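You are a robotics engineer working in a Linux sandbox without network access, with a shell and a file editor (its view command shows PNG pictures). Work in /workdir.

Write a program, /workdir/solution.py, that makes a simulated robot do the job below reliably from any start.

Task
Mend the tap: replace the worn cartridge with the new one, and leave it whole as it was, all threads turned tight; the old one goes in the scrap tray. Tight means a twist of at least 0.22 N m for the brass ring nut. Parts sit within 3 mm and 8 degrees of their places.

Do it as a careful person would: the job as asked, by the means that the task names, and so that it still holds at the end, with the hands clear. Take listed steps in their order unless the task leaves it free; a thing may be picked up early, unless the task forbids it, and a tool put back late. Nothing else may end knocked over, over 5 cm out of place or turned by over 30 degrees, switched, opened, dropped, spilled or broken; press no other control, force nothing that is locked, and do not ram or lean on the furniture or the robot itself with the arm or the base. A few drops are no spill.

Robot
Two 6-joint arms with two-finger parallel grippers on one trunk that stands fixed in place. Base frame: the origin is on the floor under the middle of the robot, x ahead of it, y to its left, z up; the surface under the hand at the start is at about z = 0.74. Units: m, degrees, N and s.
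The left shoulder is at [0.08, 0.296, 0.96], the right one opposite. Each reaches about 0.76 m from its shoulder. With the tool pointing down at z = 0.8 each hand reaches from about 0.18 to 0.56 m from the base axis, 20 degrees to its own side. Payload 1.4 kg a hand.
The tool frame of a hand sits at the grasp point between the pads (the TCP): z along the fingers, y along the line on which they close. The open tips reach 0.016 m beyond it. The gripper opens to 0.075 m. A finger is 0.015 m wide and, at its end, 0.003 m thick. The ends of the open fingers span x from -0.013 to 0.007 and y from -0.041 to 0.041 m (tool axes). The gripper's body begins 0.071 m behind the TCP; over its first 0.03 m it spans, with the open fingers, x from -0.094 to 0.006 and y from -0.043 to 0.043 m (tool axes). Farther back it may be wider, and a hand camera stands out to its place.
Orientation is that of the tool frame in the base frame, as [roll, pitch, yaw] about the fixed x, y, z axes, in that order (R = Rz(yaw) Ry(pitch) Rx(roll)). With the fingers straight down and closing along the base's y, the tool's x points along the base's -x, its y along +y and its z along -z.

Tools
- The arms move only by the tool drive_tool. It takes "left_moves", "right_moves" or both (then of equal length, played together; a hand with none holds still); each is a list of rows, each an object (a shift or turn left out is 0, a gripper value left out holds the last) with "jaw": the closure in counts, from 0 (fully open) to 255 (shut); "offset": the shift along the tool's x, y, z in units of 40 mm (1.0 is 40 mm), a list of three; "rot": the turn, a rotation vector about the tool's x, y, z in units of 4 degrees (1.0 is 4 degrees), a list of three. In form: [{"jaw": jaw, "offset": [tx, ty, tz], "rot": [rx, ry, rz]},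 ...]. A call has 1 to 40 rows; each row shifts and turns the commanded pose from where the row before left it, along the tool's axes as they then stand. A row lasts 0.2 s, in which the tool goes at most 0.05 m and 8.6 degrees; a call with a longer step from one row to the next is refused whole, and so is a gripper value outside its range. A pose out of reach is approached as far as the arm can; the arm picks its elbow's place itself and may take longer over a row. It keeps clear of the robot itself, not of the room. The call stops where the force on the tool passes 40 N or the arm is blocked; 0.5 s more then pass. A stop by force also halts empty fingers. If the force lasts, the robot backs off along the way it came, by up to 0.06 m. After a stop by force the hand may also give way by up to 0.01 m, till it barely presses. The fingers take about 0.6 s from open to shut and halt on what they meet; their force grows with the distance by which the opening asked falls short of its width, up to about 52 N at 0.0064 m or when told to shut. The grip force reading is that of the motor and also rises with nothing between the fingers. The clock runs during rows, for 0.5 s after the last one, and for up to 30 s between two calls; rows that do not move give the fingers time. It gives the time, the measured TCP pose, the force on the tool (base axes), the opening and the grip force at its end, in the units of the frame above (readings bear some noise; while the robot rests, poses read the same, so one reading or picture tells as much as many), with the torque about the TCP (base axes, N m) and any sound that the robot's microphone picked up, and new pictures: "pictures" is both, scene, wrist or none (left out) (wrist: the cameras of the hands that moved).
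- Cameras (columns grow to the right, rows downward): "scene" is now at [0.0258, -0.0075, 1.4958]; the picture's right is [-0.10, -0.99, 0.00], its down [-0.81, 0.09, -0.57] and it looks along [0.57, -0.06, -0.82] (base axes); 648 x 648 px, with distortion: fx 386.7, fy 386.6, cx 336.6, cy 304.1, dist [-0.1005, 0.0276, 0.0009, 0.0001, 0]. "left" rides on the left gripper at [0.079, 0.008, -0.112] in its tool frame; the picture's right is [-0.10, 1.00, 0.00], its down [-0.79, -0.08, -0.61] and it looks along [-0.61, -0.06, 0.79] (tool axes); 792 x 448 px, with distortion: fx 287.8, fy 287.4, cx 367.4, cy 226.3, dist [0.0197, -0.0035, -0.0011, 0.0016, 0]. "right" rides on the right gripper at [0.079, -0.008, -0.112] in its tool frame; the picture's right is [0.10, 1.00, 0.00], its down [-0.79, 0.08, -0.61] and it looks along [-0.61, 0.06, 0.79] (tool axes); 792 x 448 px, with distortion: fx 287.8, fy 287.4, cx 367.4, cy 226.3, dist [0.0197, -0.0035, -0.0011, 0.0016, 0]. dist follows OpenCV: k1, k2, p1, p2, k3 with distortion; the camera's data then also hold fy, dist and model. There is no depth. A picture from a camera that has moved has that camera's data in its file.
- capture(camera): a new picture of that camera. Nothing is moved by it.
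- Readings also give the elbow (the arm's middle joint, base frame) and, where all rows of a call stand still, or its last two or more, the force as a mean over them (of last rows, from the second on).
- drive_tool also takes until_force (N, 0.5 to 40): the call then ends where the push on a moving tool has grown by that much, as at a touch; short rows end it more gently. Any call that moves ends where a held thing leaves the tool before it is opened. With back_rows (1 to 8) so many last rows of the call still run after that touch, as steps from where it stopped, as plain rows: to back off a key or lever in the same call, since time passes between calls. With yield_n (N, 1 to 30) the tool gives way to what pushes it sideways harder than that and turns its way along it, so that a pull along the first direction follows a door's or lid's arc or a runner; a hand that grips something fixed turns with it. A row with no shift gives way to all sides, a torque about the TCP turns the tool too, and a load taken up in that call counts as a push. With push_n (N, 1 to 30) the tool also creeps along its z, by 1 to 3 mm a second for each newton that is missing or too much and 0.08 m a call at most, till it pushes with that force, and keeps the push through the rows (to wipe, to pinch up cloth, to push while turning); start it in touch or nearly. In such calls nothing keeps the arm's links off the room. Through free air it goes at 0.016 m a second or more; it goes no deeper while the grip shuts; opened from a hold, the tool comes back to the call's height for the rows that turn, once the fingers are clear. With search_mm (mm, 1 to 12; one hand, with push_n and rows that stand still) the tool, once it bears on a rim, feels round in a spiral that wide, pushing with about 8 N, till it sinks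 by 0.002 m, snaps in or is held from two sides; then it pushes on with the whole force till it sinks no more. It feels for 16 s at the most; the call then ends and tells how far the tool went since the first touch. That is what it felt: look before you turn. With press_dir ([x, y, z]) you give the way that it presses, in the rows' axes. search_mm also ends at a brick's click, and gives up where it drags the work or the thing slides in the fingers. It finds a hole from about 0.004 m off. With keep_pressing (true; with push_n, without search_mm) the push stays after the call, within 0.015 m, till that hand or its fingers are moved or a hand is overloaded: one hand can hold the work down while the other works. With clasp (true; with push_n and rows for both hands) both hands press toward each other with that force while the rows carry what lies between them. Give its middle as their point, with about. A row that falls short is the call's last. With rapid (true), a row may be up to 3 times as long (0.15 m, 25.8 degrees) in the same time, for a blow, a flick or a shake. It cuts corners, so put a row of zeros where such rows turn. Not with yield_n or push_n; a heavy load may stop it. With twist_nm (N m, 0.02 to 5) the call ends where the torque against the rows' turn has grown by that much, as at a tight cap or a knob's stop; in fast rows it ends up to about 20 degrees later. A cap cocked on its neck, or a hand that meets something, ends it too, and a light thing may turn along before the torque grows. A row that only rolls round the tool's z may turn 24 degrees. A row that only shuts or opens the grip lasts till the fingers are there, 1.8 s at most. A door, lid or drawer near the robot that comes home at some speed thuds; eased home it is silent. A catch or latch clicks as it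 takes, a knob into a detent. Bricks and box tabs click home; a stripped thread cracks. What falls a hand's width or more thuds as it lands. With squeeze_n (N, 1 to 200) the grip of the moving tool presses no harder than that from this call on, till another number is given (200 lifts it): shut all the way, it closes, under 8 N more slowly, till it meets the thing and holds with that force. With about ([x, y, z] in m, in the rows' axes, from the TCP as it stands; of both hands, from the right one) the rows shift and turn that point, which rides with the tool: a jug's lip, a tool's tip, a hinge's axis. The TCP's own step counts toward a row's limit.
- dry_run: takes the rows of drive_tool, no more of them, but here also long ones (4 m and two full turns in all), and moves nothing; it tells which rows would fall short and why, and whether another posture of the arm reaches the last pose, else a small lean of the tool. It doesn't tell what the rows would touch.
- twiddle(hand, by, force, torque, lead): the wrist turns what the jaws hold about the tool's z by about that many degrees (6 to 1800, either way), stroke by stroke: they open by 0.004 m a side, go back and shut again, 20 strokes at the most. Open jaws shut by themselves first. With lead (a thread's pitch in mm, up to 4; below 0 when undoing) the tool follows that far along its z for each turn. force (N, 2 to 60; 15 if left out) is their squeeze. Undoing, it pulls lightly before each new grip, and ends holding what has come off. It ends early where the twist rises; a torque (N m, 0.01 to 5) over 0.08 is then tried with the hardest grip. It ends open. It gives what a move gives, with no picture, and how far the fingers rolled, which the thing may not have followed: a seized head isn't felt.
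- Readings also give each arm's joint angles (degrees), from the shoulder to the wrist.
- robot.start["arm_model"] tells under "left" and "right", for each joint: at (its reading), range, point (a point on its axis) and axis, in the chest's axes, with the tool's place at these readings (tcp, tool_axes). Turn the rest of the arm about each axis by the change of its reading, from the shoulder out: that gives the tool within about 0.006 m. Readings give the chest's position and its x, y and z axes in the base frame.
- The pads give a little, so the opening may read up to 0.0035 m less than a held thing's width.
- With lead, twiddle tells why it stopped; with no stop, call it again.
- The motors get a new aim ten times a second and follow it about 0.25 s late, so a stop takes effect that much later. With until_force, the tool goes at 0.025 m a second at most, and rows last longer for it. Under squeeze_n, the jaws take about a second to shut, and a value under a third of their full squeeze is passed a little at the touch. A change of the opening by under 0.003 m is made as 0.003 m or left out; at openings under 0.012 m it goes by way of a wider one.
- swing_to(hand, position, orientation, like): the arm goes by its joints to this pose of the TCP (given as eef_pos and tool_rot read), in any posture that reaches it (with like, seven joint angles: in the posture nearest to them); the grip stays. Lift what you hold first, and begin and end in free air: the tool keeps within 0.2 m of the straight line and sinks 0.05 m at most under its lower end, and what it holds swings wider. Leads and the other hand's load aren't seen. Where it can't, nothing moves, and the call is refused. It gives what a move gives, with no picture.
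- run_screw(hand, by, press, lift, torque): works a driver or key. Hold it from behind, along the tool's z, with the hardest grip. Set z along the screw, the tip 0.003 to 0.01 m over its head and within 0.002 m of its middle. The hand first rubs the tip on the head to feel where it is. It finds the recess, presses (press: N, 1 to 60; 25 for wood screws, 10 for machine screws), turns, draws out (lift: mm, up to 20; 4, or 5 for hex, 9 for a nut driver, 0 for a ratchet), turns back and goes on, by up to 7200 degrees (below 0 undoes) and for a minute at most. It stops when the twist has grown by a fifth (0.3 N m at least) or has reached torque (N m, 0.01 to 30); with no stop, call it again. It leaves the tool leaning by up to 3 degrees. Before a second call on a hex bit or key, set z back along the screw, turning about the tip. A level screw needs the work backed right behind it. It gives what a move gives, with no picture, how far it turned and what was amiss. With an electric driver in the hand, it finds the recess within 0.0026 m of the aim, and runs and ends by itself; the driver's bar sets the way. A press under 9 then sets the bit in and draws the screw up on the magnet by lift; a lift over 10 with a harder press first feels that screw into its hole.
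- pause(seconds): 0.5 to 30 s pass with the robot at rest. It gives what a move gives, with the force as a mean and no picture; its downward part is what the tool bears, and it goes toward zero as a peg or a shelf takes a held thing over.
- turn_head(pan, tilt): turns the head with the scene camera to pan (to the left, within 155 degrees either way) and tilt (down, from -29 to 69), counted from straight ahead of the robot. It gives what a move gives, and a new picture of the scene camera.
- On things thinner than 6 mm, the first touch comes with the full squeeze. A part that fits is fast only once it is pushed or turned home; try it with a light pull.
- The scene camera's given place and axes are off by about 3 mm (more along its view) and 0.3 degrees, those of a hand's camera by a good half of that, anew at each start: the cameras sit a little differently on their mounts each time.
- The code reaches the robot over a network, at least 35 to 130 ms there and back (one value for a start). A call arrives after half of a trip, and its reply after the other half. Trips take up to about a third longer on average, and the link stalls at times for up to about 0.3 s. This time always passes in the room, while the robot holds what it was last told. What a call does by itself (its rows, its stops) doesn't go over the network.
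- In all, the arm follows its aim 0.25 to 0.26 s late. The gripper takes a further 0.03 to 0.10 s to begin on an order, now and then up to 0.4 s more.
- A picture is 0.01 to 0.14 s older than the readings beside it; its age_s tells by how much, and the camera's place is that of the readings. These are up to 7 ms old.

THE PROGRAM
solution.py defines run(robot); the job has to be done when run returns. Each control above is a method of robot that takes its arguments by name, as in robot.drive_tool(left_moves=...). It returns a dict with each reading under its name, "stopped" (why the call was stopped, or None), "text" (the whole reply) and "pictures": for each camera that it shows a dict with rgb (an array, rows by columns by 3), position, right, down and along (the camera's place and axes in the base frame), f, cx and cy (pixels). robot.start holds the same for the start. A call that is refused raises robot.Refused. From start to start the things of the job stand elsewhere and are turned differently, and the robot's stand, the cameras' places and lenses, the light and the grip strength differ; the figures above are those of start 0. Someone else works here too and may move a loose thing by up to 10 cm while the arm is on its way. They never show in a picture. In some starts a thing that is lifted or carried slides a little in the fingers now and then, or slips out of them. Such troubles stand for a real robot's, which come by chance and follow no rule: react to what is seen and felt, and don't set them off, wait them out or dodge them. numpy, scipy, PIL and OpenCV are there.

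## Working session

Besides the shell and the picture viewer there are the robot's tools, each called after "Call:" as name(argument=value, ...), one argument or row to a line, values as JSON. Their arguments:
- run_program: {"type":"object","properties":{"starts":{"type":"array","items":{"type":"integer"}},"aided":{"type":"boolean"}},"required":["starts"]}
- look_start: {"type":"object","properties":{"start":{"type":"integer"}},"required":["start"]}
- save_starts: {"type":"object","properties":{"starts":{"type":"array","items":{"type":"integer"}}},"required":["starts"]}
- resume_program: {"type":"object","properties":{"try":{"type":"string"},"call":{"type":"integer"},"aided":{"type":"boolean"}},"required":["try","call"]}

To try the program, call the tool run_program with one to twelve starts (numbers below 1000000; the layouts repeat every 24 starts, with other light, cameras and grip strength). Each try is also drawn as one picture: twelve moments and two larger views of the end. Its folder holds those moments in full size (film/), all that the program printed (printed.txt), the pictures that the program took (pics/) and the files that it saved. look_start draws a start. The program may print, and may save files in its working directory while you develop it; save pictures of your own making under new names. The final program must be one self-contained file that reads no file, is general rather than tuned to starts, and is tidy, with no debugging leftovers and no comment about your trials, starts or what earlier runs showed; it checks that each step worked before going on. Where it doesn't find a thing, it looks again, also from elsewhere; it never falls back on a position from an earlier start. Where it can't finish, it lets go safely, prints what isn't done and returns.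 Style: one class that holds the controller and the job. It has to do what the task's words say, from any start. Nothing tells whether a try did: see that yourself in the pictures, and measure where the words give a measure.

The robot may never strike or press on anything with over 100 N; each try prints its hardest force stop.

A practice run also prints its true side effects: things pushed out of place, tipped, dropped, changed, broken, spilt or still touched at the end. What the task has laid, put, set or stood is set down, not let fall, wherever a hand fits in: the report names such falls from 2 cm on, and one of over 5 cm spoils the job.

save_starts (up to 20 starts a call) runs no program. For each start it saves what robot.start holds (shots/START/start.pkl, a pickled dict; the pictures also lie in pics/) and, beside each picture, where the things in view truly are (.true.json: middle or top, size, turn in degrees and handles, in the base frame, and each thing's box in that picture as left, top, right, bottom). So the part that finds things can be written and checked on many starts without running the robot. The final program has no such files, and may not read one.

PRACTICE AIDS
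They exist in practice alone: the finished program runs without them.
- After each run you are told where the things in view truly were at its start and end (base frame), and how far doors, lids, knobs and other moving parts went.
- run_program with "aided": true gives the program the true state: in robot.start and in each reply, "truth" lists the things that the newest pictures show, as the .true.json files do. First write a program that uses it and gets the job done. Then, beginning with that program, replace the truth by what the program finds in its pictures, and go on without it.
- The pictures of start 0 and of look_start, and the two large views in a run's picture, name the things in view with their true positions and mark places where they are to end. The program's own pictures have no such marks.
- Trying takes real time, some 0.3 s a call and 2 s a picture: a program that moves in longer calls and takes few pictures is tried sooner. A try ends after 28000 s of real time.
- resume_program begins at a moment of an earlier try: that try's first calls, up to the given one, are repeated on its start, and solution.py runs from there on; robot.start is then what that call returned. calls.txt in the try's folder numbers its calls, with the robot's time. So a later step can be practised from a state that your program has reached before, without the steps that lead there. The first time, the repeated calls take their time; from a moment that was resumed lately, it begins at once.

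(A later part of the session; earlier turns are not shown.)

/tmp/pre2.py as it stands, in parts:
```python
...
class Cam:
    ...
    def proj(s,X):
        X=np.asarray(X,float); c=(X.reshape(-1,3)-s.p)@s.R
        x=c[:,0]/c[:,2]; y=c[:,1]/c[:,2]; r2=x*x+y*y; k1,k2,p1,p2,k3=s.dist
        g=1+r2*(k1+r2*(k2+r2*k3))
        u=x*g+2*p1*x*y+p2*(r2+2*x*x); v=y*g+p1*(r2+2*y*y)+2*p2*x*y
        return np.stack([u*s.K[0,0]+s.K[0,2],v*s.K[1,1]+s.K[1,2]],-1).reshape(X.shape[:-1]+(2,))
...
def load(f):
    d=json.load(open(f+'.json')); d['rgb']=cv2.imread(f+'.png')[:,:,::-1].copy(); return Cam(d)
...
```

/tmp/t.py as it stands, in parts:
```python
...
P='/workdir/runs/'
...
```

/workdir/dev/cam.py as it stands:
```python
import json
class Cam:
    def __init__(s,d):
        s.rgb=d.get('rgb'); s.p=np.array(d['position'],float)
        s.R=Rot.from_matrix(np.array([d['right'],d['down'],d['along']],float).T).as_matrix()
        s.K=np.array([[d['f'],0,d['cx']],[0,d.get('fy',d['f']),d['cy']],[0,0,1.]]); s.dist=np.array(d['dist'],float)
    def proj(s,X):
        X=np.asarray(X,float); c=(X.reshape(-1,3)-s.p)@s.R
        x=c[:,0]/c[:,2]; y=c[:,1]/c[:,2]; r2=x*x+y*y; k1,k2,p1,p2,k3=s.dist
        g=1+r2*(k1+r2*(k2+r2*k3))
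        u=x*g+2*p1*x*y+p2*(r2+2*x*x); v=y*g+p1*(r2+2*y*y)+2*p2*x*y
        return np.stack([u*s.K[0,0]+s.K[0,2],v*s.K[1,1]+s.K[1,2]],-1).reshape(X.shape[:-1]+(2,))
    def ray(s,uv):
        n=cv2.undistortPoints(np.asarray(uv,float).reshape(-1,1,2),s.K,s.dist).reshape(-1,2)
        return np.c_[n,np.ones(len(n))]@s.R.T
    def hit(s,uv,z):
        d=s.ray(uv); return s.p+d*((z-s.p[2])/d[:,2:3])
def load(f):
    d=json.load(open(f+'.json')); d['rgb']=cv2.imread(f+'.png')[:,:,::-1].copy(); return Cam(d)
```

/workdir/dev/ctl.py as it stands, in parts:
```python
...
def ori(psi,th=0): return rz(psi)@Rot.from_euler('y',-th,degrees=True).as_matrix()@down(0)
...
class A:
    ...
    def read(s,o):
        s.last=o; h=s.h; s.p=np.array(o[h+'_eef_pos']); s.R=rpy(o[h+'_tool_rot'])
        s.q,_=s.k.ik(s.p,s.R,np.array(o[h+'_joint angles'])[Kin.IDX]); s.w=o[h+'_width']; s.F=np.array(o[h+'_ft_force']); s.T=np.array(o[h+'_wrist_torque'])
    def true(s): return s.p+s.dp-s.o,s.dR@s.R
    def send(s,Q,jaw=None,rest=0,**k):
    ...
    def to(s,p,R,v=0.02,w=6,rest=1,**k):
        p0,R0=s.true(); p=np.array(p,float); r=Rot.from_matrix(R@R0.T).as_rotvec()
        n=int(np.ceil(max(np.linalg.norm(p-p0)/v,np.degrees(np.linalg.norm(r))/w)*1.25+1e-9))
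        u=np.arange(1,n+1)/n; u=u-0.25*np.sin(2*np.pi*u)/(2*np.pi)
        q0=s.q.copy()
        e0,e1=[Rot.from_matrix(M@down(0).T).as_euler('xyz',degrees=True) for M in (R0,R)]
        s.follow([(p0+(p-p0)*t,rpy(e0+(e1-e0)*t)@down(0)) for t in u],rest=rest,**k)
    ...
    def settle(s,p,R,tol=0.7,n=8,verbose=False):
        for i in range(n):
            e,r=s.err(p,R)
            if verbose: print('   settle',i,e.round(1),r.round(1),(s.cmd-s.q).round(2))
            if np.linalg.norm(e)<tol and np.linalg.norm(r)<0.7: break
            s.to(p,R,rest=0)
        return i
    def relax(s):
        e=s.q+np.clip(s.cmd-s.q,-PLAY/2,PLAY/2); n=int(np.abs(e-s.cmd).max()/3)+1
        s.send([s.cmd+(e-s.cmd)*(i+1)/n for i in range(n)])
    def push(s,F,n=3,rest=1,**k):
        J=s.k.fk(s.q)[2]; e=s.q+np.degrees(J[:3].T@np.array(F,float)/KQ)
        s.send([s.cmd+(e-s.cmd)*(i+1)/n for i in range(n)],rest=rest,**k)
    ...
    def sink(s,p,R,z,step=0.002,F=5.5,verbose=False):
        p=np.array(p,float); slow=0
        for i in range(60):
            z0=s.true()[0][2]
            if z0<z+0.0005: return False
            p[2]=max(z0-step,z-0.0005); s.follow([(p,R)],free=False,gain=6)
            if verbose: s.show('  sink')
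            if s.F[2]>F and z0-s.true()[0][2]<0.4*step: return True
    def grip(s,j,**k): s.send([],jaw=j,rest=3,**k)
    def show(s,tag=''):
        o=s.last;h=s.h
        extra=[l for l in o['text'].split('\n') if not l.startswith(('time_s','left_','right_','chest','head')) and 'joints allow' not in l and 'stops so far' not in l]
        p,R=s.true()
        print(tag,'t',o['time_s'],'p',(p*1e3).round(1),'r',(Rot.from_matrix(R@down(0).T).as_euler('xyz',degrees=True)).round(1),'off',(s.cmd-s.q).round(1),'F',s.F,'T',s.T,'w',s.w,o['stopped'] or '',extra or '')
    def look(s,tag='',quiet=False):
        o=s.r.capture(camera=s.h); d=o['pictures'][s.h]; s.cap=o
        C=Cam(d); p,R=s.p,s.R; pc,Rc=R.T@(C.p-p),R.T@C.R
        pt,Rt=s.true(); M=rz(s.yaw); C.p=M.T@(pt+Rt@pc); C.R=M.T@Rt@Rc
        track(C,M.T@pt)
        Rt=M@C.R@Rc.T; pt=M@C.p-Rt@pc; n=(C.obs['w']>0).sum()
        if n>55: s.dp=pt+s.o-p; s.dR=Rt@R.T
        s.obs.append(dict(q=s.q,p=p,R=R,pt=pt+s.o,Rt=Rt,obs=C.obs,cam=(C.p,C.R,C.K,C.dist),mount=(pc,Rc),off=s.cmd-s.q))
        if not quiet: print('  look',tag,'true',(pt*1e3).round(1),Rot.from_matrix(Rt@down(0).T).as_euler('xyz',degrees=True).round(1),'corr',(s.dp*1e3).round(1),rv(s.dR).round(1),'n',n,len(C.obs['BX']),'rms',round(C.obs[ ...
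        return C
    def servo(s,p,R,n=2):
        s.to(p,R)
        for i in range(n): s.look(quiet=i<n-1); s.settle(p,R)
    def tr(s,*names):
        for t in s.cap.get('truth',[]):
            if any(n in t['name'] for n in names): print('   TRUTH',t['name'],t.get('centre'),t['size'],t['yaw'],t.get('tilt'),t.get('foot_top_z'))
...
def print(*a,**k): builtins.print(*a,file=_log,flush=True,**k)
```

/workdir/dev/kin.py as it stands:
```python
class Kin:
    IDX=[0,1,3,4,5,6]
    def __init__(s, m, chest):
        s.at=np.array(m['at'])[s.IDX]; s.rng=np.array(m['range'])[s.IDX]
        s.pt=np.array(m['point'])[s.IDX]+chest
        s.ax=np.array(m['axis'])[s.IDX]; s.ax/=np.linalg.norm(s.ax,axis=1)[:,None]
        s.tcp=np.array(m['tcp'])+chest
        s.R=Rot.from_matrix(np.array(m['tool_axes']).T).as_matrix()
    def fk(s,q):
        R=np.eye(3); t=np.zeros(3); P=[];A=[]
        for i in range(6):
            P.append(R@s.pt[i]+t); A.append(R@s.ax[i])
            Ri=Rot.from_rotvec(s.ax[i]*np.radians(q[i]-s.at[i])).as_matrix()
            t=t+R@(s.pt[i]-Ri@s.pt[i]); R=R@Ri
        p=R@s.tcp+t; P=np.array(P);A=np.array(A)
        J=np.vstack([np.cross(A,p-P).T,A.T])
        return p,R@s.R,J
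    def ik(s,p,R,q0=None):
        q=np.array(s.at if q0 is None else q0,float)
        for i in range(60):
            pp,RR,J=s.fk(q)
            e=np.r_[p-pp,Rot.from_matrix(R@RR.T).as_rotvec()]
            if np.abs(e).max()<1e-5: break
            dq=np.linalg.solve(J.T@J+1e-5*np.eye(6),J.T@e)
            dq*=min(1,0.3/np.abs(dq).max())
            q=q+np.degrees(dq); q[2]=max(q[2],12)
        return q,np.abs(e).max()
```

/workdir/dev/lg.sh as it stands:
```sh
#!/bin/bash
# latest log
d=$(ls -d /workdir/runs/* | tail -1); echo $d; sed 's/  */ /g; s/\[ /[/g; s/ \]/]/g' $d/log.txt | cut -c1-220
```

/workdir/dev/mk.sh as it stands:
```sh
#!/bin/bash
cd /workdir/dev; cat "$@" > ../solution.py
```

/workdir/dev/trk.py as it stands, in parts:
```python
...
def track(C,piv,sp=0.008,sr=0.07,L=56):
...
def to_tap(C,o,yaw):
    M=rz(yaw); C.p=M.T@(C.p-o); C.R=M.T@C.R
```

View /tmp/m.png

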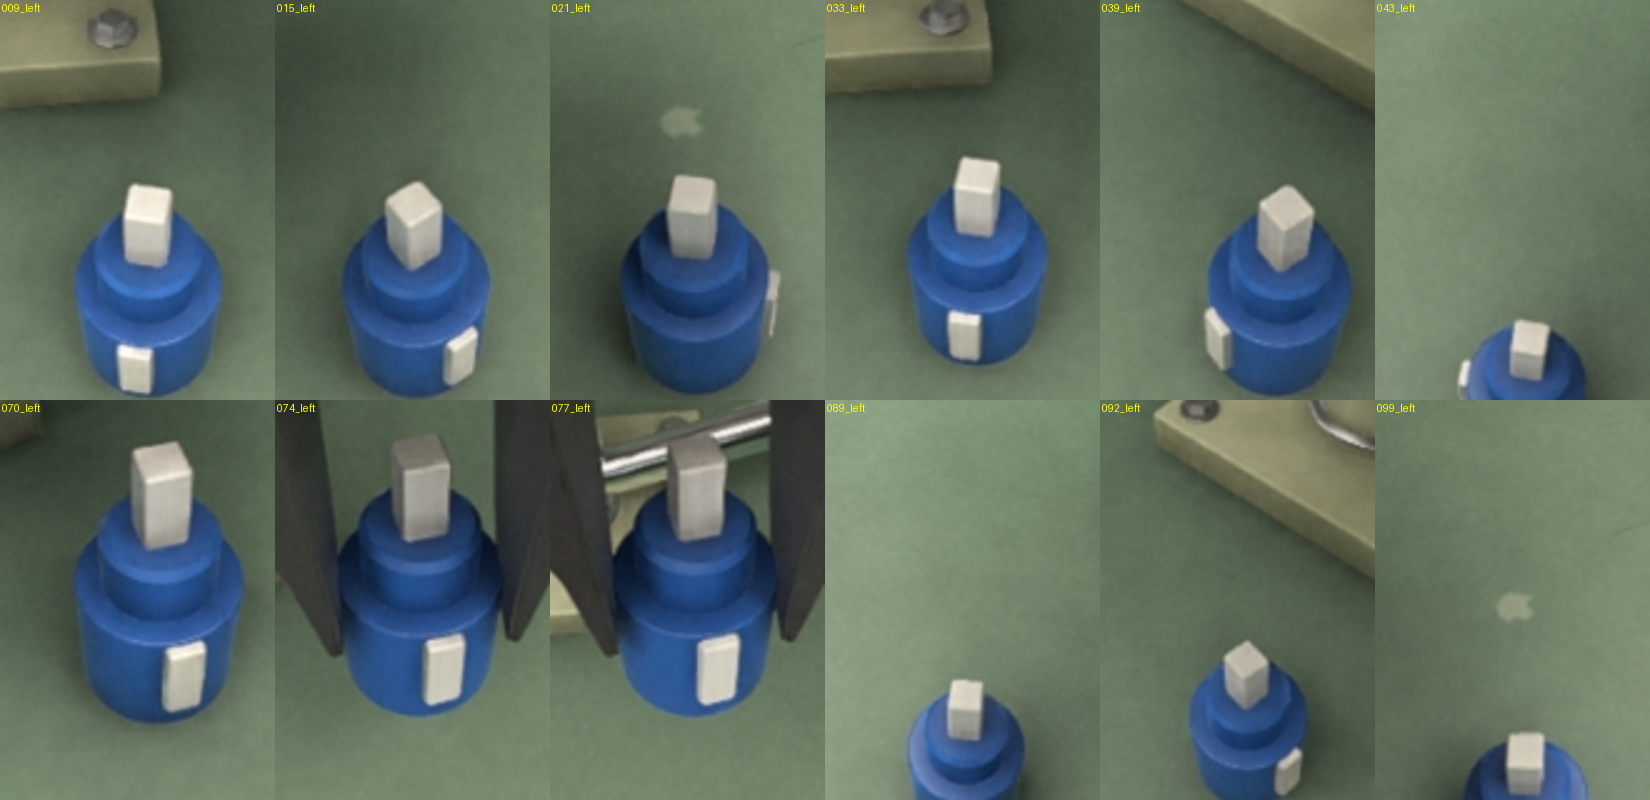

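View /tmp/m2.png

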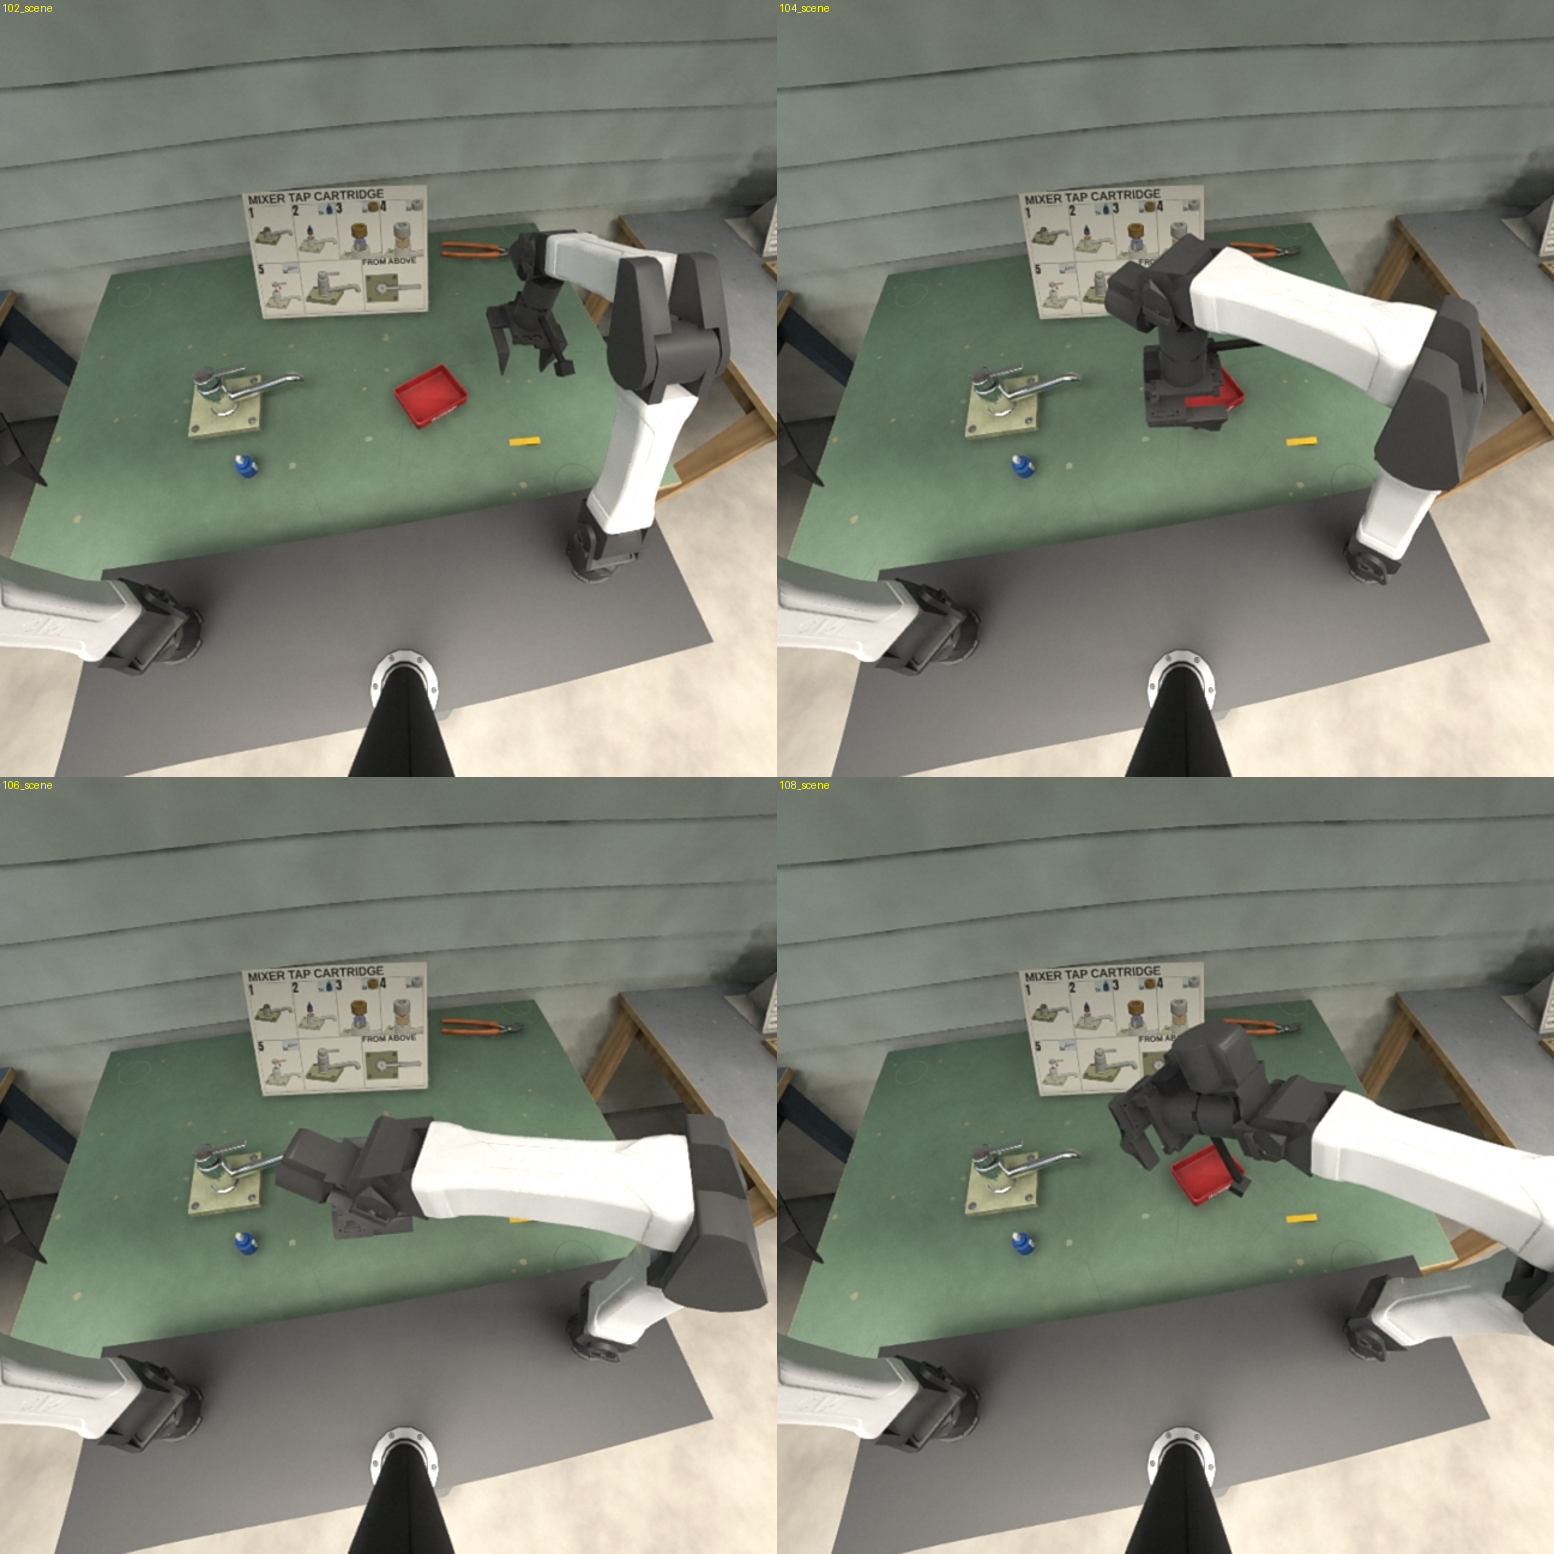

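```bash
cd /workdir; cat /tmp/pre2.py | head -30; cat > /tmp/a.py <<'E'
exec(open('/workdir/dev/base.py').read()); exec(open('/workdir/dev/cam.py').read()); exec(open('/workdir/dev/trk.py').read())
f='/workdir/runs/011_start4/pics/416_left'
C=load(f); 
# tool frame camera
T=Cam(json.load(open(f+'.json'))); T.p=np.array([0.079,0.008,-0.112]); T.R=Rot.from_matrix(np.array([[-0.10,1,0],[-0.79,-0.08,-0.61],[-0.61,-0.06,0.79]]).T).as_matrix()
def grid(img,uv,xs,zs,step):
    o=cv2.remap(img,uv[...,0].astype('f4'),uv[...,1].astype('f4'),cv2.INTER_CUBIC); o=np.clip((o/255.)**0.6*255,0,255).astype('u1')
    for i,x in enumerate(xs):
        if abs(x*1000/step-round(x*1000/step))<1e-3: o[::4,i]=(255,255,0); cv2.putText(o,'%d'%round(x*1000),(i+2,12),0,0.4,(255,255,0))
    for i,z in enumerate(zs):
        if abs(z*1000/step-round(z*1000/step))<1e-3: o[i,::4]=(255,255,0); cv2.putText(o,'%d'%round(z*1000),(2,i-2),0,0.4,(255,255,0))
    return o
xs=np.arange(-110,30,0.25)*1e-3; zs=np.arange(-90,30,0.25)*1e-3
ims=[]
for y in (-0.0375,0.0375):
    X=np.stack(np.broadcast_arrays(xs[None,:],y,zs[:,None]),-1); ims.append(grid(C.rgb,T.proj(X),xs,zs,20))
to_tap(C,np.array([0.49,0.3,0.74]),-90); track(C,C.p+0.137*C.R[:,2]); print(C.obs['rms'],(C.obs['w']>0).sum())
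xs=np.arange(-60,220,0.25)*1e-3; zs=np.arange(150,0,-0.25)*1e-3
X=np.stack(np.broadcast_arrays(xs[None,:],0,zs[:,None]),-1); g=grid(C.rgb,C.proj(X),xs,zs,20)
cv2.imwrite('/tmp/m.png',np.vstack([np.hstack(ims),g])[...,::-1])
E
python3 /tmp/a.py
```

```text
import numpy as np, cv2, pickle, time
from scipy.spatial.transform import Rotation as Rot
np.set_printoptions(precision=4, suppress=True, linewidth=160)
def rpy(a): return Rot.from_euler('xyz', a, degrees=True).as_matrix()
def down(yaw): return rpy([180,0,180+yaw])
class B:
    def __init__(s, robot):
        s.r=robot; s.last=robot.start; s.jaw={'left':0,'right':0}
    def pose(s,h): return np.array(s.last[h+'_eef_pos']), rpy(s.last[h+'_tool_rot'])
    def rows(s,p0,R0,p,R,v=0.03,w=7,jaw=None):
        rv=Rot.from_matrix(R0.T@R).as_rotvec()
        n=int(max(1,np.ceil(np.linalg.norm(p-p0)/v),np.ceil(np.degrees(np.linalg.norm(rv))/w)))
        out=[]
        for i in range(n):
            Ri=R0@Rot.from_rotvec(rv*i/n).as_matrix()
            row={'offset':list(map(float,Ri.T@(p-p0)/n/0.04)),'rot':list(map(float,np.degrees(rv)/n/4))}
            if jaw is not None: row['jaw']=jaw
            out.append(row)
        return out
    def drive(s,h,rows,**k):
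        s.last=s.r.drive_tool(**{h+'_moves':rows},**k); return s.last
    def go(s,h,p,R,v=0.03,w=7,jaw=None,**k):
        p0,R0=s.pose(h); p=np.array(p,float)
        rows=s.rows(p0,R0,p,R,v,w,jaw)
        while len(rows)>40:
            s.drive(h,rows[:40]); rows=rows[40:]
        o=s.drive(h,rows,**k)
        p1,R1=s.pose(h)
        print('go',h,p,'err mm',(p1-p)*1e3,'deg',np.degrees(Rot.from_matrix(R1@R.T).as_rotvec()),'F',o[h+'_ft_force'],o['stopped'],'t',o['time_s'])
        return o
0.11521293171166334 114
```

View /tmp/m.png

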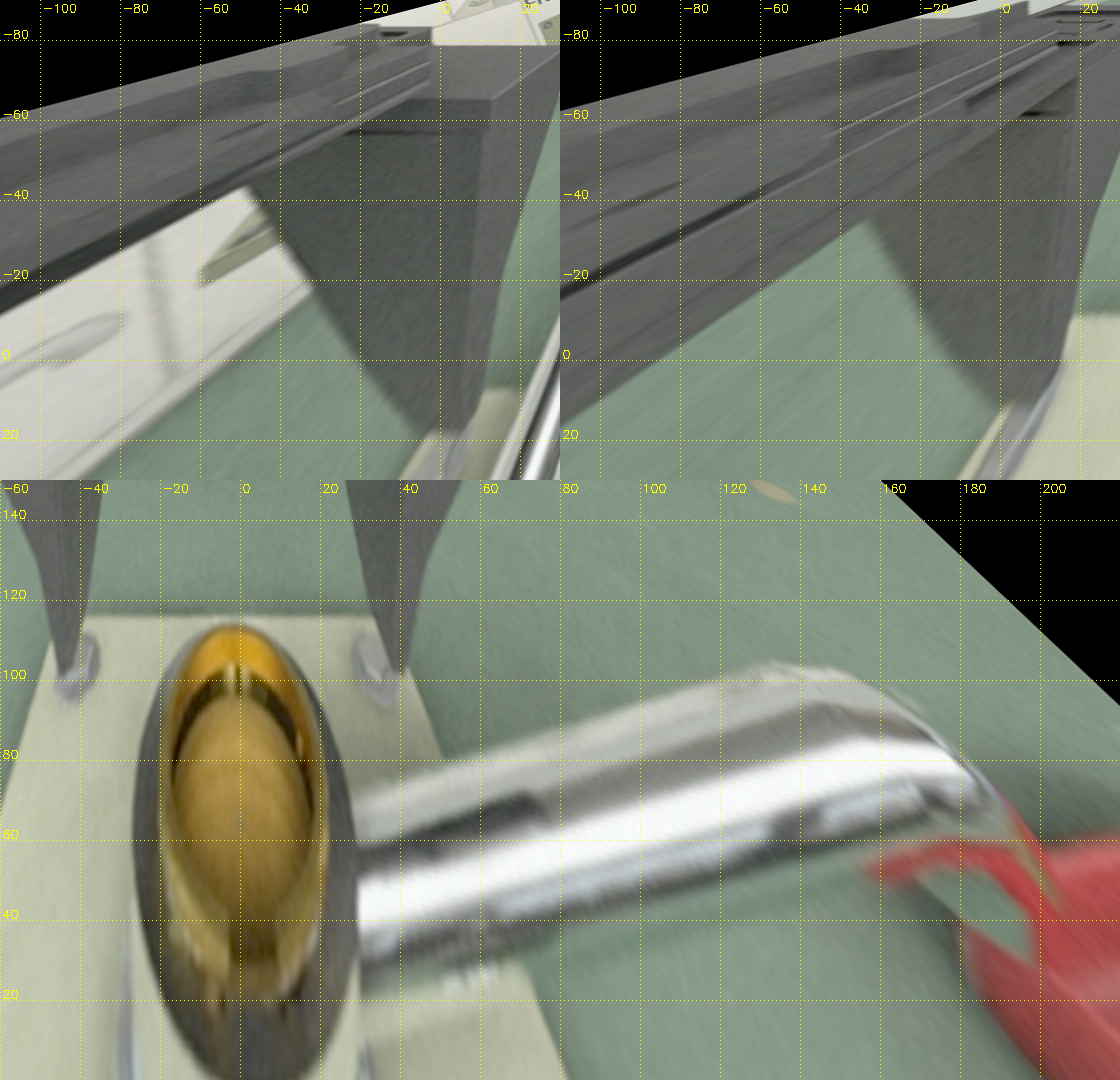

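```bash
cd /workdir; cat > /tmp/a.py <<'E'
exec(open('/workdir/dev/base.py').read()); exec(open('/workdir/dev/kin.py').read())
from scipy.optimize import least_squares
PLAY=np.array([0.3,0.85,0.3,0.38,0.45,0.4])
for s in (3,5,8,17,20,9):
    st=pickle.load(open(f'/workdir/shots/{s}/start.pkl','rb'))
    for h in ('left','right'):
        m=st['arm_model'][h]; P=np.array(m['point']); R=np.array(m['tool_axes']).T; A=np.array(m['axis']); at=np.array(m['at'])
        W=P[5]+A[5]*((P[6]-P[5])@A[5])
        if s in(3,9): print(s,h,P[0],P[1],'L',np.linalg.norm(P[3]-P[1]).round(5),np.linalg.norm(P[4]-P[3]).round(5),np.linalg.norm(W-P[4]).round(5),'w',R.T@(np.array(m['tcp'])-W),'bend',at[1]+at[3]-np.degrees(np.arccos((P[4]-P[3])[2]/np.linalg.norm(P[4]-P[3]))),st['chest position'],m['range'][0])
for s in (3,5,8,17,20):
    st=pickle.load(open(f'/workdir/shots/{s}/start.pkl','rb')); k=Kin(st['arm_model']['left'],np.array(st['chest position']))
    obs,_,o=pickle.load(open(f'/workdir/runs/008_start{s}/obs.pkl','rb'))
    obs=[b for b in obs if (b['obs']['w']>0).sum()>80 and b['obs']['rms']<0.17]
    def res(x,useB,raw=False):
        r=[]
        for b in obs:
            sg=np.clip(b['off']/PLAY,-1,1)
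            p,R,_=k.fk(b['q']+x[:6]-useB*x[15:21]*sg); pc,Rc=b['mount']; M=Rot.from_rotvec(np.radians(x[12:15])).as_matrix()
            cp=p+x[6:9]*1e-3+R@(pc+x[9:12]*1e-3); cR=R@M@Rc
            Rt=cR@Rc.T; pt=cp-Rt@pc
            dR=Rot.from_matrix(Rt@b['Rt'].T); piv=np.array(o)+[0,0,0.02]
            r.append(np.r_[(pt+dR.apply(piv-b['pt'])-piv)*1e3/0.5,np.degrees(dR.as_rotvec())/0.2])
        if raw: return np.array(r)*np.r_[[0.5]*3,[0.2]*3]
        return np.r_[np.ravel(r),x/np.r_[1,1,1,4,1.5,3,[15]*3,[1.5]*3,[0.4]*3,[0.3]*6]]
    for useB in (0,1):
        x=least_squares(res,np.zeros(21),args=(useB,),loss='soft_l1').x
        print(s,len(obs),'rms',np.sqrt((res(x,useB,True)**2).mean(0)).round(2),'d',x[:6].round(1),'t',x[6:9].round(0),'B',x[15:].round(2))
E
python3 /tmp/a.py
```

```text
3 left [ 0.06    0.3    -0.0409] [0.0795 0.2957 0.    ] L 0.26405 0.25225 0.07399 w [ 0.0439 -0.      0.1663] bend 13.748974857373227 [-0.0001, 0.0001, 0.9601] [-148.0, 173.0]
3 right [ 0.06   -0.3    -0.0409] [ 0.08   -0.2999  0.    ] L 0.26404 0.25217 0.07397 w [0.044  0.     0.1664] bend 13.74074486887723 [-0.0001, 0.0001, 0.9601] [-148.0, 173.0]
9 left [ 0.06    0.3    -0.0409] [0.08   0.3001 0.    ] L 0.26404 0.25227 0.07407 w [ 0.044  -0.0001  0.1662] bend 13.764426205083907 [0.0, -0.0001, 0.9601] [-148.0, 173.0]
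9 right [ 0.06   -0.3    -0.0409] [ 0.0779 -0.309   0.    ] L 0.26402 0.25222 0.07401 w [ 0.044  -0.      0.1664] bend 13.77224838303485 [0.0, -0.0001, 0.9601] [-148.0, 173.0]
3 11 rms [0.61 0.68 0.81 0.28 0.43 0.18] d [ 0.2 -0.5  0.5  5.   0.1 -1. ] t [ 22.  -0. -12.] B [0. 0. 0. 0. 0. 0.]
3 11 rms [0.52 0.51 0.73 0.28 0.41 0.12] d [ 0.  -0.4  0.5  4.8  0.2 -1.1] t [ 21.  -1. -12.] B [ 0.2  -0.    0.03 -0.02 -0.08  0.03]
5 11 rms [0.87 0.63 0.97 0.16 0.32 0.13] d [ 0.  -0.4  0.5 -2.  -0.9  1. ] t [-5.  4. -5.] B [0. 0. 0. 0. 0. 0.]
5 11 rms [0.63 0.32 0.72 0.19 0.36 0.1 ] d [-0.2 -0.6  0.5 -1.8 -0.9  0.8] t [-5.  2. -6.] B [ 0.16  0.13 -0.07  0.11  0.1  -0.  ]
8 15 rms [1.   0.88 0.87 0.34 0.28 0.13] d [ 0.8 -0.9  0.6  7.1  0.3  5.7] t [ 30.   8. -15.] B [0. 0. 0. 0. 0. 0.]
8 15 rms [1.01 0.67 0.73 0.35 0.31 0.13] d [ 0.6 -0.8  0.8  6.8  0.4  5.5] t [ 30.   8. -14.] B [ 0.25  0.06  0.01 -0.04  0.07  0.09]
17 13 rms [0.97 0.79 0.98 0.4  0.48 0.16] d [-0.4 -0.5 -1.  -1.3 -1.3  2.2] t [-11.   2. -11.] B [0. 0. 0. 0. 0. 0.]
17 13 rms [1.05 0.63 0.93 0.37 0.46 0.12] d [-0.4 -0.4 -0.8 -1.6 -1.3  2.2] t [-11.   3. -10.] B [ 0.13 -0.05  0.02  0.18 -0.    0.01]
20 12 rms [0.75 0.75 0.71 0.27 0.32 0.11] d [-0.  -0.2  0.2  1.7 -0.8  1. ] t [ 9.  3. -9.] B [0. 0. 0. 0. 0. 0.]
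20 12 rms [0.57 0.69 0.52 0.27 0.34 0.11] d [-0.  -0.3  0.4  1.6 -0.8  1. ] t [  9.   2. -10.] B [0.09 0.1  0.02 0.06 0.02 0.1 ]
```

```bash
cd /workdir; cat > /tmp/a.py <<'E'
exec(open('/workdir/dev/base.py').read()); exec(open('/workdir/dev/kin.py').read())
from scipy.optimize import least_squares
PLAY=np.array([0.3,0.85,0.3,0.38,0.45,0.4])
def rz(a): return Rot.from_euler('z',a,degrees=True).as_matrix()
for s in (3,5,8,17,20):
  st=pickle.load(open(f'/workdir/shots/{s}/start.pkl','rb'))
  for ih,h in enumerate(('left','right')):
    k=Kin(st['arm_model'][h],np.array(st['chest position']))
    L=pickle.load(open(f'/workdir/runs/008_start{s}/obs.pkl','rb')); obs=L[ih]; o=L[2]
    if s==8:
        for b in obs: print(h,b['q'].round(0),((b['pt']-b['p'])*1e3).round(1),np.degrees(Rot.from_matrix(b['Rt']@b['R'].T).as_rotvec()).round(1),(b['obs']['w']>0).sum(),len(b['obs']['BX']),round(b['obs']['rms'],2))
    obs=[b for b in obs if (b['obs']['w']>0).sum()>65 and b['obs']['rms']<0.17 and len(b['obs']['BX'])>1]
    if len(obs)<3: continue
    def res(x,raw=False):
        r=[]
        for b in obs:
            sg=np.clip(b['off']/PLAY,-1,1)
            p,R,_=k.fk(b['q']+x[:6]-np.r_[0.16,0,0,0,0,0]*sg); pc,Rc=b['mount']; M=Rot.from_rotvec(np.radians(x[12:15])).as_matrix()
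            cp=p+x[6:9]*1e-3+rz(-b['q'][0])@np.r_[x[15:17],0]*1e-3+R@(pc+x[9:12]*1e-3); cR=R@M@Rc
            Rt=cR@Rc.T; pt=cp-Rt@pc
            dR=Rot.from_matrix(Rt@b['Rt'].T); piv=np.array(o)+[0,0,0.02]
            r.append(np.r_[(pt+dR.apply(piv-b['pt'])-piv)*1e3/0.5,np.degrees(dR.as_rotvec())/0.2])
        if raw: return np.array(r)*np.r_[[0.5]*3,[0.2]*3]
        return np.r_[np.ravel(r),x/np.r_[1,1,1,4,1.5,3,[15]*3,[1.5]*3,[0.4]*3,[15]*2]]
    x=least_squares(res,np.zeros(17),loss='soft_l1').x
    print(s,h,len(obs),'rms',np.sqrt((res(x,True)**2).mean(0)).round(2),'d',x[:6].round(1),'t',x[6:9].round(0),'trot',x[15:].round(0),'q1 range',np.ptp([b['q'][0] for b in obs]).round(), 'q0',np.round(st[h+'_joint angles'][0]))
E
python3 /tmp/a.py
```

```text
3 left 11 rms [0.49 0.27 0.75 0.3  0.41 0.12] d [-0.1 -0.2 -0.1  5.2  0.2 -1.2] t [ 22.   1. -14.] trot [-2. -2.] q1 range 76.0 q0 12.0
5 left 7 rms [0.39 0.09 0.6  0.26 0.33 0.11] d [ 0.3  0.3 -0.2 -2.  -0.9  1.1] t [-4.  6. -2.] trot [-5. -0.] q1 range 13.0 q0 8.0
left [ 9. 12. 91. 77. 90.  9.] [ 0.1  7.  -5.6] [1.6 6.2 4.8] 102 2 0.08
left [ 8. 22. 85. 67. 89.  4.] [-2.6  3.8 -7.2] [1.3 6.7 4.7] 95 4 0.11
left [ 7. 31. 77. 62. 89.  2.] [-3.6  2.6 -8.5] [0.9 6.5 4.7] 104 4 0.12
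left [ 10.  37.  67.  67.  88. -40.] [-5.   5.9 -9.4] [1.8 7.4 4.9] 84 2 0.1
left [ 13.  32.  77.  64.  90. -82.] [ -7.7  10.9 -12.8] [1.4 6.8 4.7] 110 4 0.18
left [ 4. 38. 66. 68. 91. 45.] [ -0.8   3.9 -11.2] [0.7 6.7 4.8] 66 1 0.1
left [ 1. 31. 78. 64. 89. 86.] [  1.5   2.9 -12.2] [1.  6.8 4.8] 91 3 0.16
left [ 7. 25. 85. 48. 90.  2.] [ -1.7   3.8 -14.9] [-0.3  7.2  4.6] 62 2 0.1
left [ -2.  15. 105.  53.  90. -52.] [ -4.9   0.4 -11.9] [-0.7  6.5  4.6] 83 2 0.11
left [-12.  16. 104.  53.  89. -76.] [ -5.9  -4.4 -13. ] [-1.4  6.4  4.9] 89 1 0.11
left [ -4.  25.  98.  49.  90. -79.] [ -7.9  -1.3 -13.9] [-0.8  6.   4.9] 85 2 0.13
left [  3.  12. 116.  46.  91. -22.] [-2.8  4.  -8.5] [0.2 6.4 4.8] 88 1 0.12
left [ 17.  14. 115.  45.  91.  32.] [  0.4   9.3 -10.1] [2.6 6.2 5. ] 85 2 0.15
left [22. 21. 94. 59. 90. 67.] [  0.8  13.5 -13.1] [3.  5.9 4.7] 84 1 0.11
left [ 37.  27.  76.  72. 101.  98.] [  4.6  22.8 -15.4] [4.  4.2 4.6] 92 1 0.1
left [ 51.  13.  90.  72. 105.  91.] [ 11.5  26.6 -17.3] [5.  2.8 4.8] 82 1 0.09
left [ 16. -17. 119.  59.  89.  12.] [ -0.9   9.1 -13. ] [1.  6.8 4.9] 74 1 0.15
left [-35.  -6. 111.  68.  70. -84.] [  2.  -15.7 -13.1] [-4.8  7.1  4.3] 90 0 0.12
left [-42.  -7. 113.  65.  88. -92.] [  6.5 -18.9 -15.9] [-5.   4.9  4.6] 99 0 0.08
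8 left 8 rms [1.11 0.3  0.6  0.35 0.37 0.13] d [ 0.5 -0.6 -0.1  7.6  0.5  5.4] t [ 35.   8. -17.] trot [-7. -2.] q1 range 21.0 q0 4.0
right [ 34.  10.  98.  54.  81. -25.] [-7.  -0.5 -0.8] [ 1.1 -0.2 -4.5] 72 0 0.09
right [ 39.  28.  74.  63.  79. -34.] [-8.5 -1.3 -2.5] [ 0.7  0.2 -4.6] 93 0 0.09
right [ 40.  31.  78.  46.  74. -31.] [-8.  -3.8 -2.4] [ 0.8  1.  -4.4] 90 0 0.13
right [51. 28. 80. 62. 91. -3.] [-8.8  1.5 -5.7] [ 1.1 -0.9 -4.8] 78 0 0.1
right [ 48.  18. 106.  35.  79. -24.] [-7.7 -0.9 -5.9] [ 0.9  0.4 -4.3] 66 0 0.12
right [ 38.  -7. 119.  39.  85. -10.] [-20.2 -33.9 -39.9] [10.4 -0.  -4.6] 80 0 0.37
right [ 31.  34.  65.  69.  75. -53.] [  4.9 -21.  -46.5] [ 9.   1.3 -3.1] 96 0 0.39
17 left 8 rms [0.5  0.42 0.82 0.44 0.38 0.16] d [ 0.   0.1 -0.7 -2.4 -1.   2.6] t [ 2.  3. -6.] trot [-16.   1.] q1 range 18.0 q0 6.0
20 left 10 rms [0.45 0.44 0.5  0.22 0.3  0.09] d [-0.   0.   0.7  0.9 -0.6  1. ] t [10.  6. -4.] trot [-2. -4.] q1 range 27.0 q0 5.0
```

```bash
cd /workdir/dev; sed -i 's/if n>55: s.dp/if n>68 and C.obs["rms"]<0.2 and np.linalg.norm(pt[:2])<0.06: s.dp/' ctl.py; tail -2 ../runs/013_start4/calls.txt; cat > e12.py <<'E'
def pos(b,name):
    t=[t for t in b.cap['truth'] if name in t['name'] and 'centre' in t][0]; return np.array(t['centre'])-b.o,t['yaw'],t['foot_top_z'][0]-0.74
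def run(robot):
    b=A(robot,'left',[0.49,0.3,0.74],-90); b.look(); b.to([-0.03,0.02,0.17],ori(20)); b.to([0,0,0.15],ori(90))
    z=0.097; done=False
    for i in range(3):
        b.servo([0,0,z],ori(90),1); b.grip(255); a=90
        while a>-85:
            a-=4 if b.T[2]>0.16 else 8
            b.send([b.k.ik(np.array([0,0,z])+b.o-b.dp,b.dR.T@ori(a),b.q)[0]+[0,0,0,0,0,-0.4]])
            if b.T[2]>0.12 or a%5==0: b.show('turn %d'%a)
            if b.T[2]>0.9: done=True; break
        b.look(); b.tr('nut'); b.relax(); b.grip(0)
        if done: break
    b.to([0,0,0.16],ori(a)); b.to([-0.02,0,0.17],ori(0)); b.look(); b.tr('nut','worn')
    for name,psi,seat in (('dome',0,0.075),('lever',-39,0.114)):
        n,yaw,_=pos(b,name)
        if name=='lever': n=n-rz(yaw)@[0.033,0,0]
        b.to([n[0]-0.02,n[1],0.17],ori(psi)); b.to([n[0],n[1],0.06],ori(psi)); b.look(quiet=True); b.settle([n[0],n[1],0.06],ori(psi),1.5)
        b.sink([n[0],n[1],0],ori(psi),0.021,step=0.01); b.settle([n[0],n[1],0.021],ori(psi),1); b.look(quiet=True); b.grip(255); b.show(name); b.look(quiet=True)
        b.to([n[0],n[1],0.08],ori(psi)); b.look(quiet=True); b.to([n[0],n[1],0.175],ori(psi))
        if name=='lever': psi=-90
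        b.servo([0,0,0.17],ori(psi),1); b.look(); b.tr(name); n,yaw,foot=pos(b,name)
        if name=='lever': n=n-rz(yaw)@[0.033,0,0]; psi+=-90-yaw
        d=b.true()[0]-[n[0],n[1],foot]; print('in hand',d*1e3)
        for dx,dy,da in ((0,0,0),(0.002,0,0),(0,0.002,0),(-0.0035,0,0))+(((0,0,6),(0,0,12)) if name=='lever' else ()):
            print('---',dx,dy,da); p=d+[dx,dy,seat]; R=ori(psi+da); top=0.04 if name=='dome' else 0.024
            b.servo(p+[0,0,top],R,1); b.sink(p,R,p[2]-0.005,step=0.003); b.show('sunk %.1f'%((b.true()[0][2]-p[2])*1e3))
            for f in (8,14,20,28):
                b.push([0,0,-f]); b.show('push %.1f'%((b.true()[0][2]-p[2])*1e3))
                if f>10 and b.true()[0][2]-p[2]>0.011: break
            b.look(); b.tr(name)
            for f in (0,5,10,15,20,25,30):
                b.push([0,0,f]); 
                if 'heard' in b.last['text']: b.show()
                if b.true()[0][2]>p[2]+0.012: break
            print('pulled at',f); b.relax(); b.to(p+[0,0,top+0.006],R,v=0.005)
        p=d+[0,0,seat]; R=ori(psi)
        b.servo(p+[0,0,top],R,1); b.sink(p,R,p[2]-0.005,step=0.003)
        for f in (8,14,20,28): b.push([0,0,-f])
        b.show('final'); b.relax(); b.grip(0); b.to([0,0,0.175],R); b.to([-0.02,0,0.175],ori(0)); b.look(); b.tr(name)
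E
./mk.sh base.py cam.py trk.py kin.py ctl.py e12.py
```

```text
516 656.1 s drive_tool
517 656.1 s capture
```

Call:
resume_program(
  try="013_start4",
  call=516,
  aided=true,
)

```text
start 4: the program crashed; ended at 712 s after 57 calls; force stops 0; side effects: none; picture: runs/015_start4/film.png
truly, at the start (base frame, m): new cartridge middle [0.472, -0.116, 0.773], turned 128.0 degrees; chrome dome middle [0.49, 0.3, 0.832], turned -90.0 degrees; tap lever middle [0.49, 0.268, 0.871], turned -90.0 degrees; scrap tray top [0.455, 0.033, 0.744], turned -86.0 degrees; 60 mm tile wedge middle [0.305, -0.31, 0.746], turned -99.0 degrees; scrap tray middle [0.455, 0.033, 0.755], turned -86.0 degrees
truly, at the end (base frame, m): new cartridge middle [0.472, -0.116, 0.773], turned 128.0 degrees; brass ring nut middle [0.49, 0.3, 0.83], turned -107.0 degrees; chrome dome middle [0.326, 0.296, 0.757], turned -89.0 degrees; tap lever middle [0.373, 0.406, 0.757], turned -39.0 degrees; worn cartridge middle [0.489, 0.3, 0.838], turned -91.0 degrees; scrap tray top [0.455, 0.033, 0.744], turned -86.0 degrees; 60 mm tile wedge middle [0.305, -0.31, 0.746], turned -99.0 degrees; scrap tray middle [0.455, 0.033, 0.755], turned -86.0 degrees; leaflet middle [0.776, 0.103, 0.873], turned -101.0 degrees
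Traceback (most recent call last):
  File "solution.py", line 271, in run
    b.send([b.k.ik(np.array([0,0,z])+b.o-b.dp,b.dR.T@ori(a),b.q)[0]+[0,0,0,0,0,-0.4]])
    ~~~~~~^^^^^^^^^^^^^^^^^^^^^^^^^^^^^^^^^^^^^^^^^^^^^^^^^^^^^^^^^^^^^^^^^^^^^^^^^^^^
  File "solution.py", line 185, in send
    for i in range(0,len(rows),40): s.read(s.r.drive_tool(**{s.h+'_moves':rows[i:i+40]},**k))
                                           ~~~~~~~~~~~~~~^^^^^^^^^^^^^^^^^^^^^^^^^^^^^^^^^^^
Refused: row 1 steps farther than a row can; nothing moved
```

```bash
cd /workdir; dev/lg.sh | sed 's/ t [0-9.]* p/ p/; s/ off \[[^]]*\]//; s/ corr .* n / n /' | cut -c1-170
```

```text
/workdir/runs/015_start4
 look true [1.3 0.3 160.3] [-0. -0.1 0.4] n 111 4 rms 0.12
 look true [-2.2 1.3 97.4] [0.4 -0. 89.9] n 75 3 rms 0.11
turn 50 p [-0.6 -0.8 97.2] r [-0.4 -0.1 50.5] F [-6.3 -1.4 -1.6] T [0.11 0.33 0.08] w 0.0453 
turn 10 p [-1.6 0.7 97.1] r [-0.2 -0. 10.5] F [-12.2 0.1 -2.6] T [0.03 -0.23 0.07] w 0.0453 
turn -30 p [-1.9 2.5 96.7] r [-0.2 0.5 -29.3] F [8.6 0.3 1.5] T [-0.03 0.33 0.09] w 0.0453 
turn -70 p [-1.2 4.3 94.8] r [-0.5 0.5 -69.4] F [8.7 0.5 1.1] T [-0.08 0.29 0.1] w 0.0453 
turn -86 p [-0.9 4.4 93.8] r [-0.4 0.4 -84.3] F [8. -0.5 0.8] T [0.05 0.59 0.37] w 0.0453 
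 look true [-0. 1.2 95.] [-0.1 -0.2 -84.1] n 93 2 rms 0.11
 TRUTH brass ring nut [0.49, 0.3, 0.83] [0.047, 0.047, 0.027] -98.0 0 [0.816, 0.843]
 look true [0.3 0.7 94.5] [0.2 -0.3 89.8] n 72 4 rms 0.25
turn 82 p [1.8 -2. 96.9] r [-0.3 0.2 85.2] F [-10. -2.5 -0.8] T [0.02 -0.37 0.69] w 0.0462 
turn 78 p [2.3 -1.9 97.5] r [-0.1 0.2 82.1] F [1. -1.3 -0.5] T [-0.01 -0.02 0.79] w 0.0462 
turn 74 p [1.9 -1.1 97.4] r [-0.2 0.4 79.1] F [-9.3 -2.3 -1.] T [-0.01 -0.19 0.9] w 0.0462 
turn 70 p [2.4 -0.1 97.2] r [-0.4 0.1 74.7] F [-3.7 -2.1 -1.2] T [0.02 0.48 0.7] w 0.0465 
turn 66 p [2.8 1.3 97.6] r [-0.4 -0.1 69.9] F [-4.8 -1.1 -1.6] T [0.02 0.34 0.52] w 0.0465 
turn 62 p [4.1 3. 97.7] r [-0.8 -0.8 63.8] F [-1. -0.7 -1.3] T [0.03 0.35 0.23] w 0.0456 
turn 58 p [4.9 3.2 97.9] r [-1. -1. 61.1] F [2.2 -0.7 0.7] T [0.19 0.37 0.41] w 0.0453 
turn 54 p [4.6 2.3 97.9] r [-0.7 -0.6 58.1] F [-5.5 -0.7 -2.] T [0.02 0.31 0.69] w 0.0453 
turn 50 p [5. 2.9 97.9] r [-0.6 -0.6 55.2] F [-5.3 -0.3 -1.] T [0.11 0.46 0.69] w 0.0453 
turn 46 p [6. 4. 97.5] r [-0.7 -0.8 51.3] F [-5.4 -0.3 -0.3] T [0.08 0.48 0.73] w 0.0453 
turn 34 p [11.7 5.8 98.2] r [-1. -3.1 36.7] F [2.7 0.8 -0.9] T [0.07 0.22 0.39] w 0.0425 
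STOP p [28.2 17.8 96.8] r [-0.9 -7.5 30.6] F [0.1 0.4 -0.7] T [0. -0.08 -0.01] w 0.0 stopped in row 1 (left hand): the held thing left the tool; the commanded pose is now
turn 30 p [28.2 17.8 96.8] r [-0.9 -7.5 30.6] F [0.1 0.4 -0.7] T [0. -0.08 -0.01] w 0.0 stopped in row 1 (left hand): the held thing left the tool; the commanded pose is 
```

```bash
cd /workdir/dev; sed -i 's/if b.T\[2\]>0.9: done/if b.T[2]>0.5: done/' e12.py; ./mk.sh base.py cam.py trk.py kin.py ctl.py e12.py
```

```text
(no output)
```

Call:
resume_program(
  try="013_start4",
  call=516,
  aided=true,
)

```text
start 4: the program crashed; ended at 844 s after 202 calls; force stops 0; side effects: none; picture: runs/016_start4/film.png
truly, at the start (base frame, m): new cartridge middle [0.472, -0.116, 0.773], turned 128.0 degrees; chrome dome middle [0.49, 0.3, 0.832], turned -90.0 degrees; tap lever middle [0.49, 0.268, 0.871], turned -90.0 degrees; scrap tray top [0.455, 0.033, 0.744], turned -86.0 degrees; 60 mm tile wedge middle [0.305, -0.31, 0.746], turned -99.0 degrees; scrap tray middle [0.455, 0.033, 0.755], turned -86.0 degrees
truly, at the end (base frame, m): new cartridge middle [0.472, -0.116, 0.773], turned 128.0 degrees; brass ring nut middle [0.49, 0.3, 0.83], turned -103.0 degrees; chrome dome middle [0.496, 0.3, 0.854], turned -86.0 degrees; tap lever middle [0.373, 0.406, 0.757], turned -39.0 degrees; worn cartridge middle [0.489, 0.3, 0.838], turned -91.0 degrees; scrap tray top [0.455, 0.033, 0.744], turned -86.0 degrees; 60 mm tile wedge middle [0.305, -0.31, 0.746], turned -99.0 degrees; scrap tray middle [0.455, 0.033, 0.755], turned -86.0 degrees; leaflet middle [0.776, 0.103, 0.873], turned -101.0 degrees
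Traceback (most recent call last):
  File "solution.py", line 302, in run
    b.show('final'); b.relax(); b.grip(0); b.to([0,0,0.175],R); b.to([-0.02,0,0.175],ori(0)); b.look(); b.tr(name)
                                           ~~~~^^^^^^^^^^^^^^^
  File "solution.py", line 208, in to
    s.follow([(p0+(p-p0)*t,rpy(e0+(e1-e0)*t)@down(0)) for t in u],rest=rest,**k)
    ~~~~~~~~^^^^^^^^^^^^^^^^^^^^^^^^^^^^^^^^^^^^^^^^^^^^^^^^^^^^^^^^^^^^^^^^^^^^
  File "solution.py", line 192, in follow
    if e>1e-4 or (n<s.k.rng[:,0]).any() or (n>s.k.rng[:,1]).any(): raise ValueError(('UNREACHABLE',p,n))
                                                                   ^^^^^^^^^^^^^^^^^^^^^^^^^^^^^^^^^^^^^
ValueError: ('UNREACHABLE', array([0.   , 0.   , 0.175]), array([-1.0182, 54.6148, 39.6372, 88.4682, 87.8928,  0.1633]))
```

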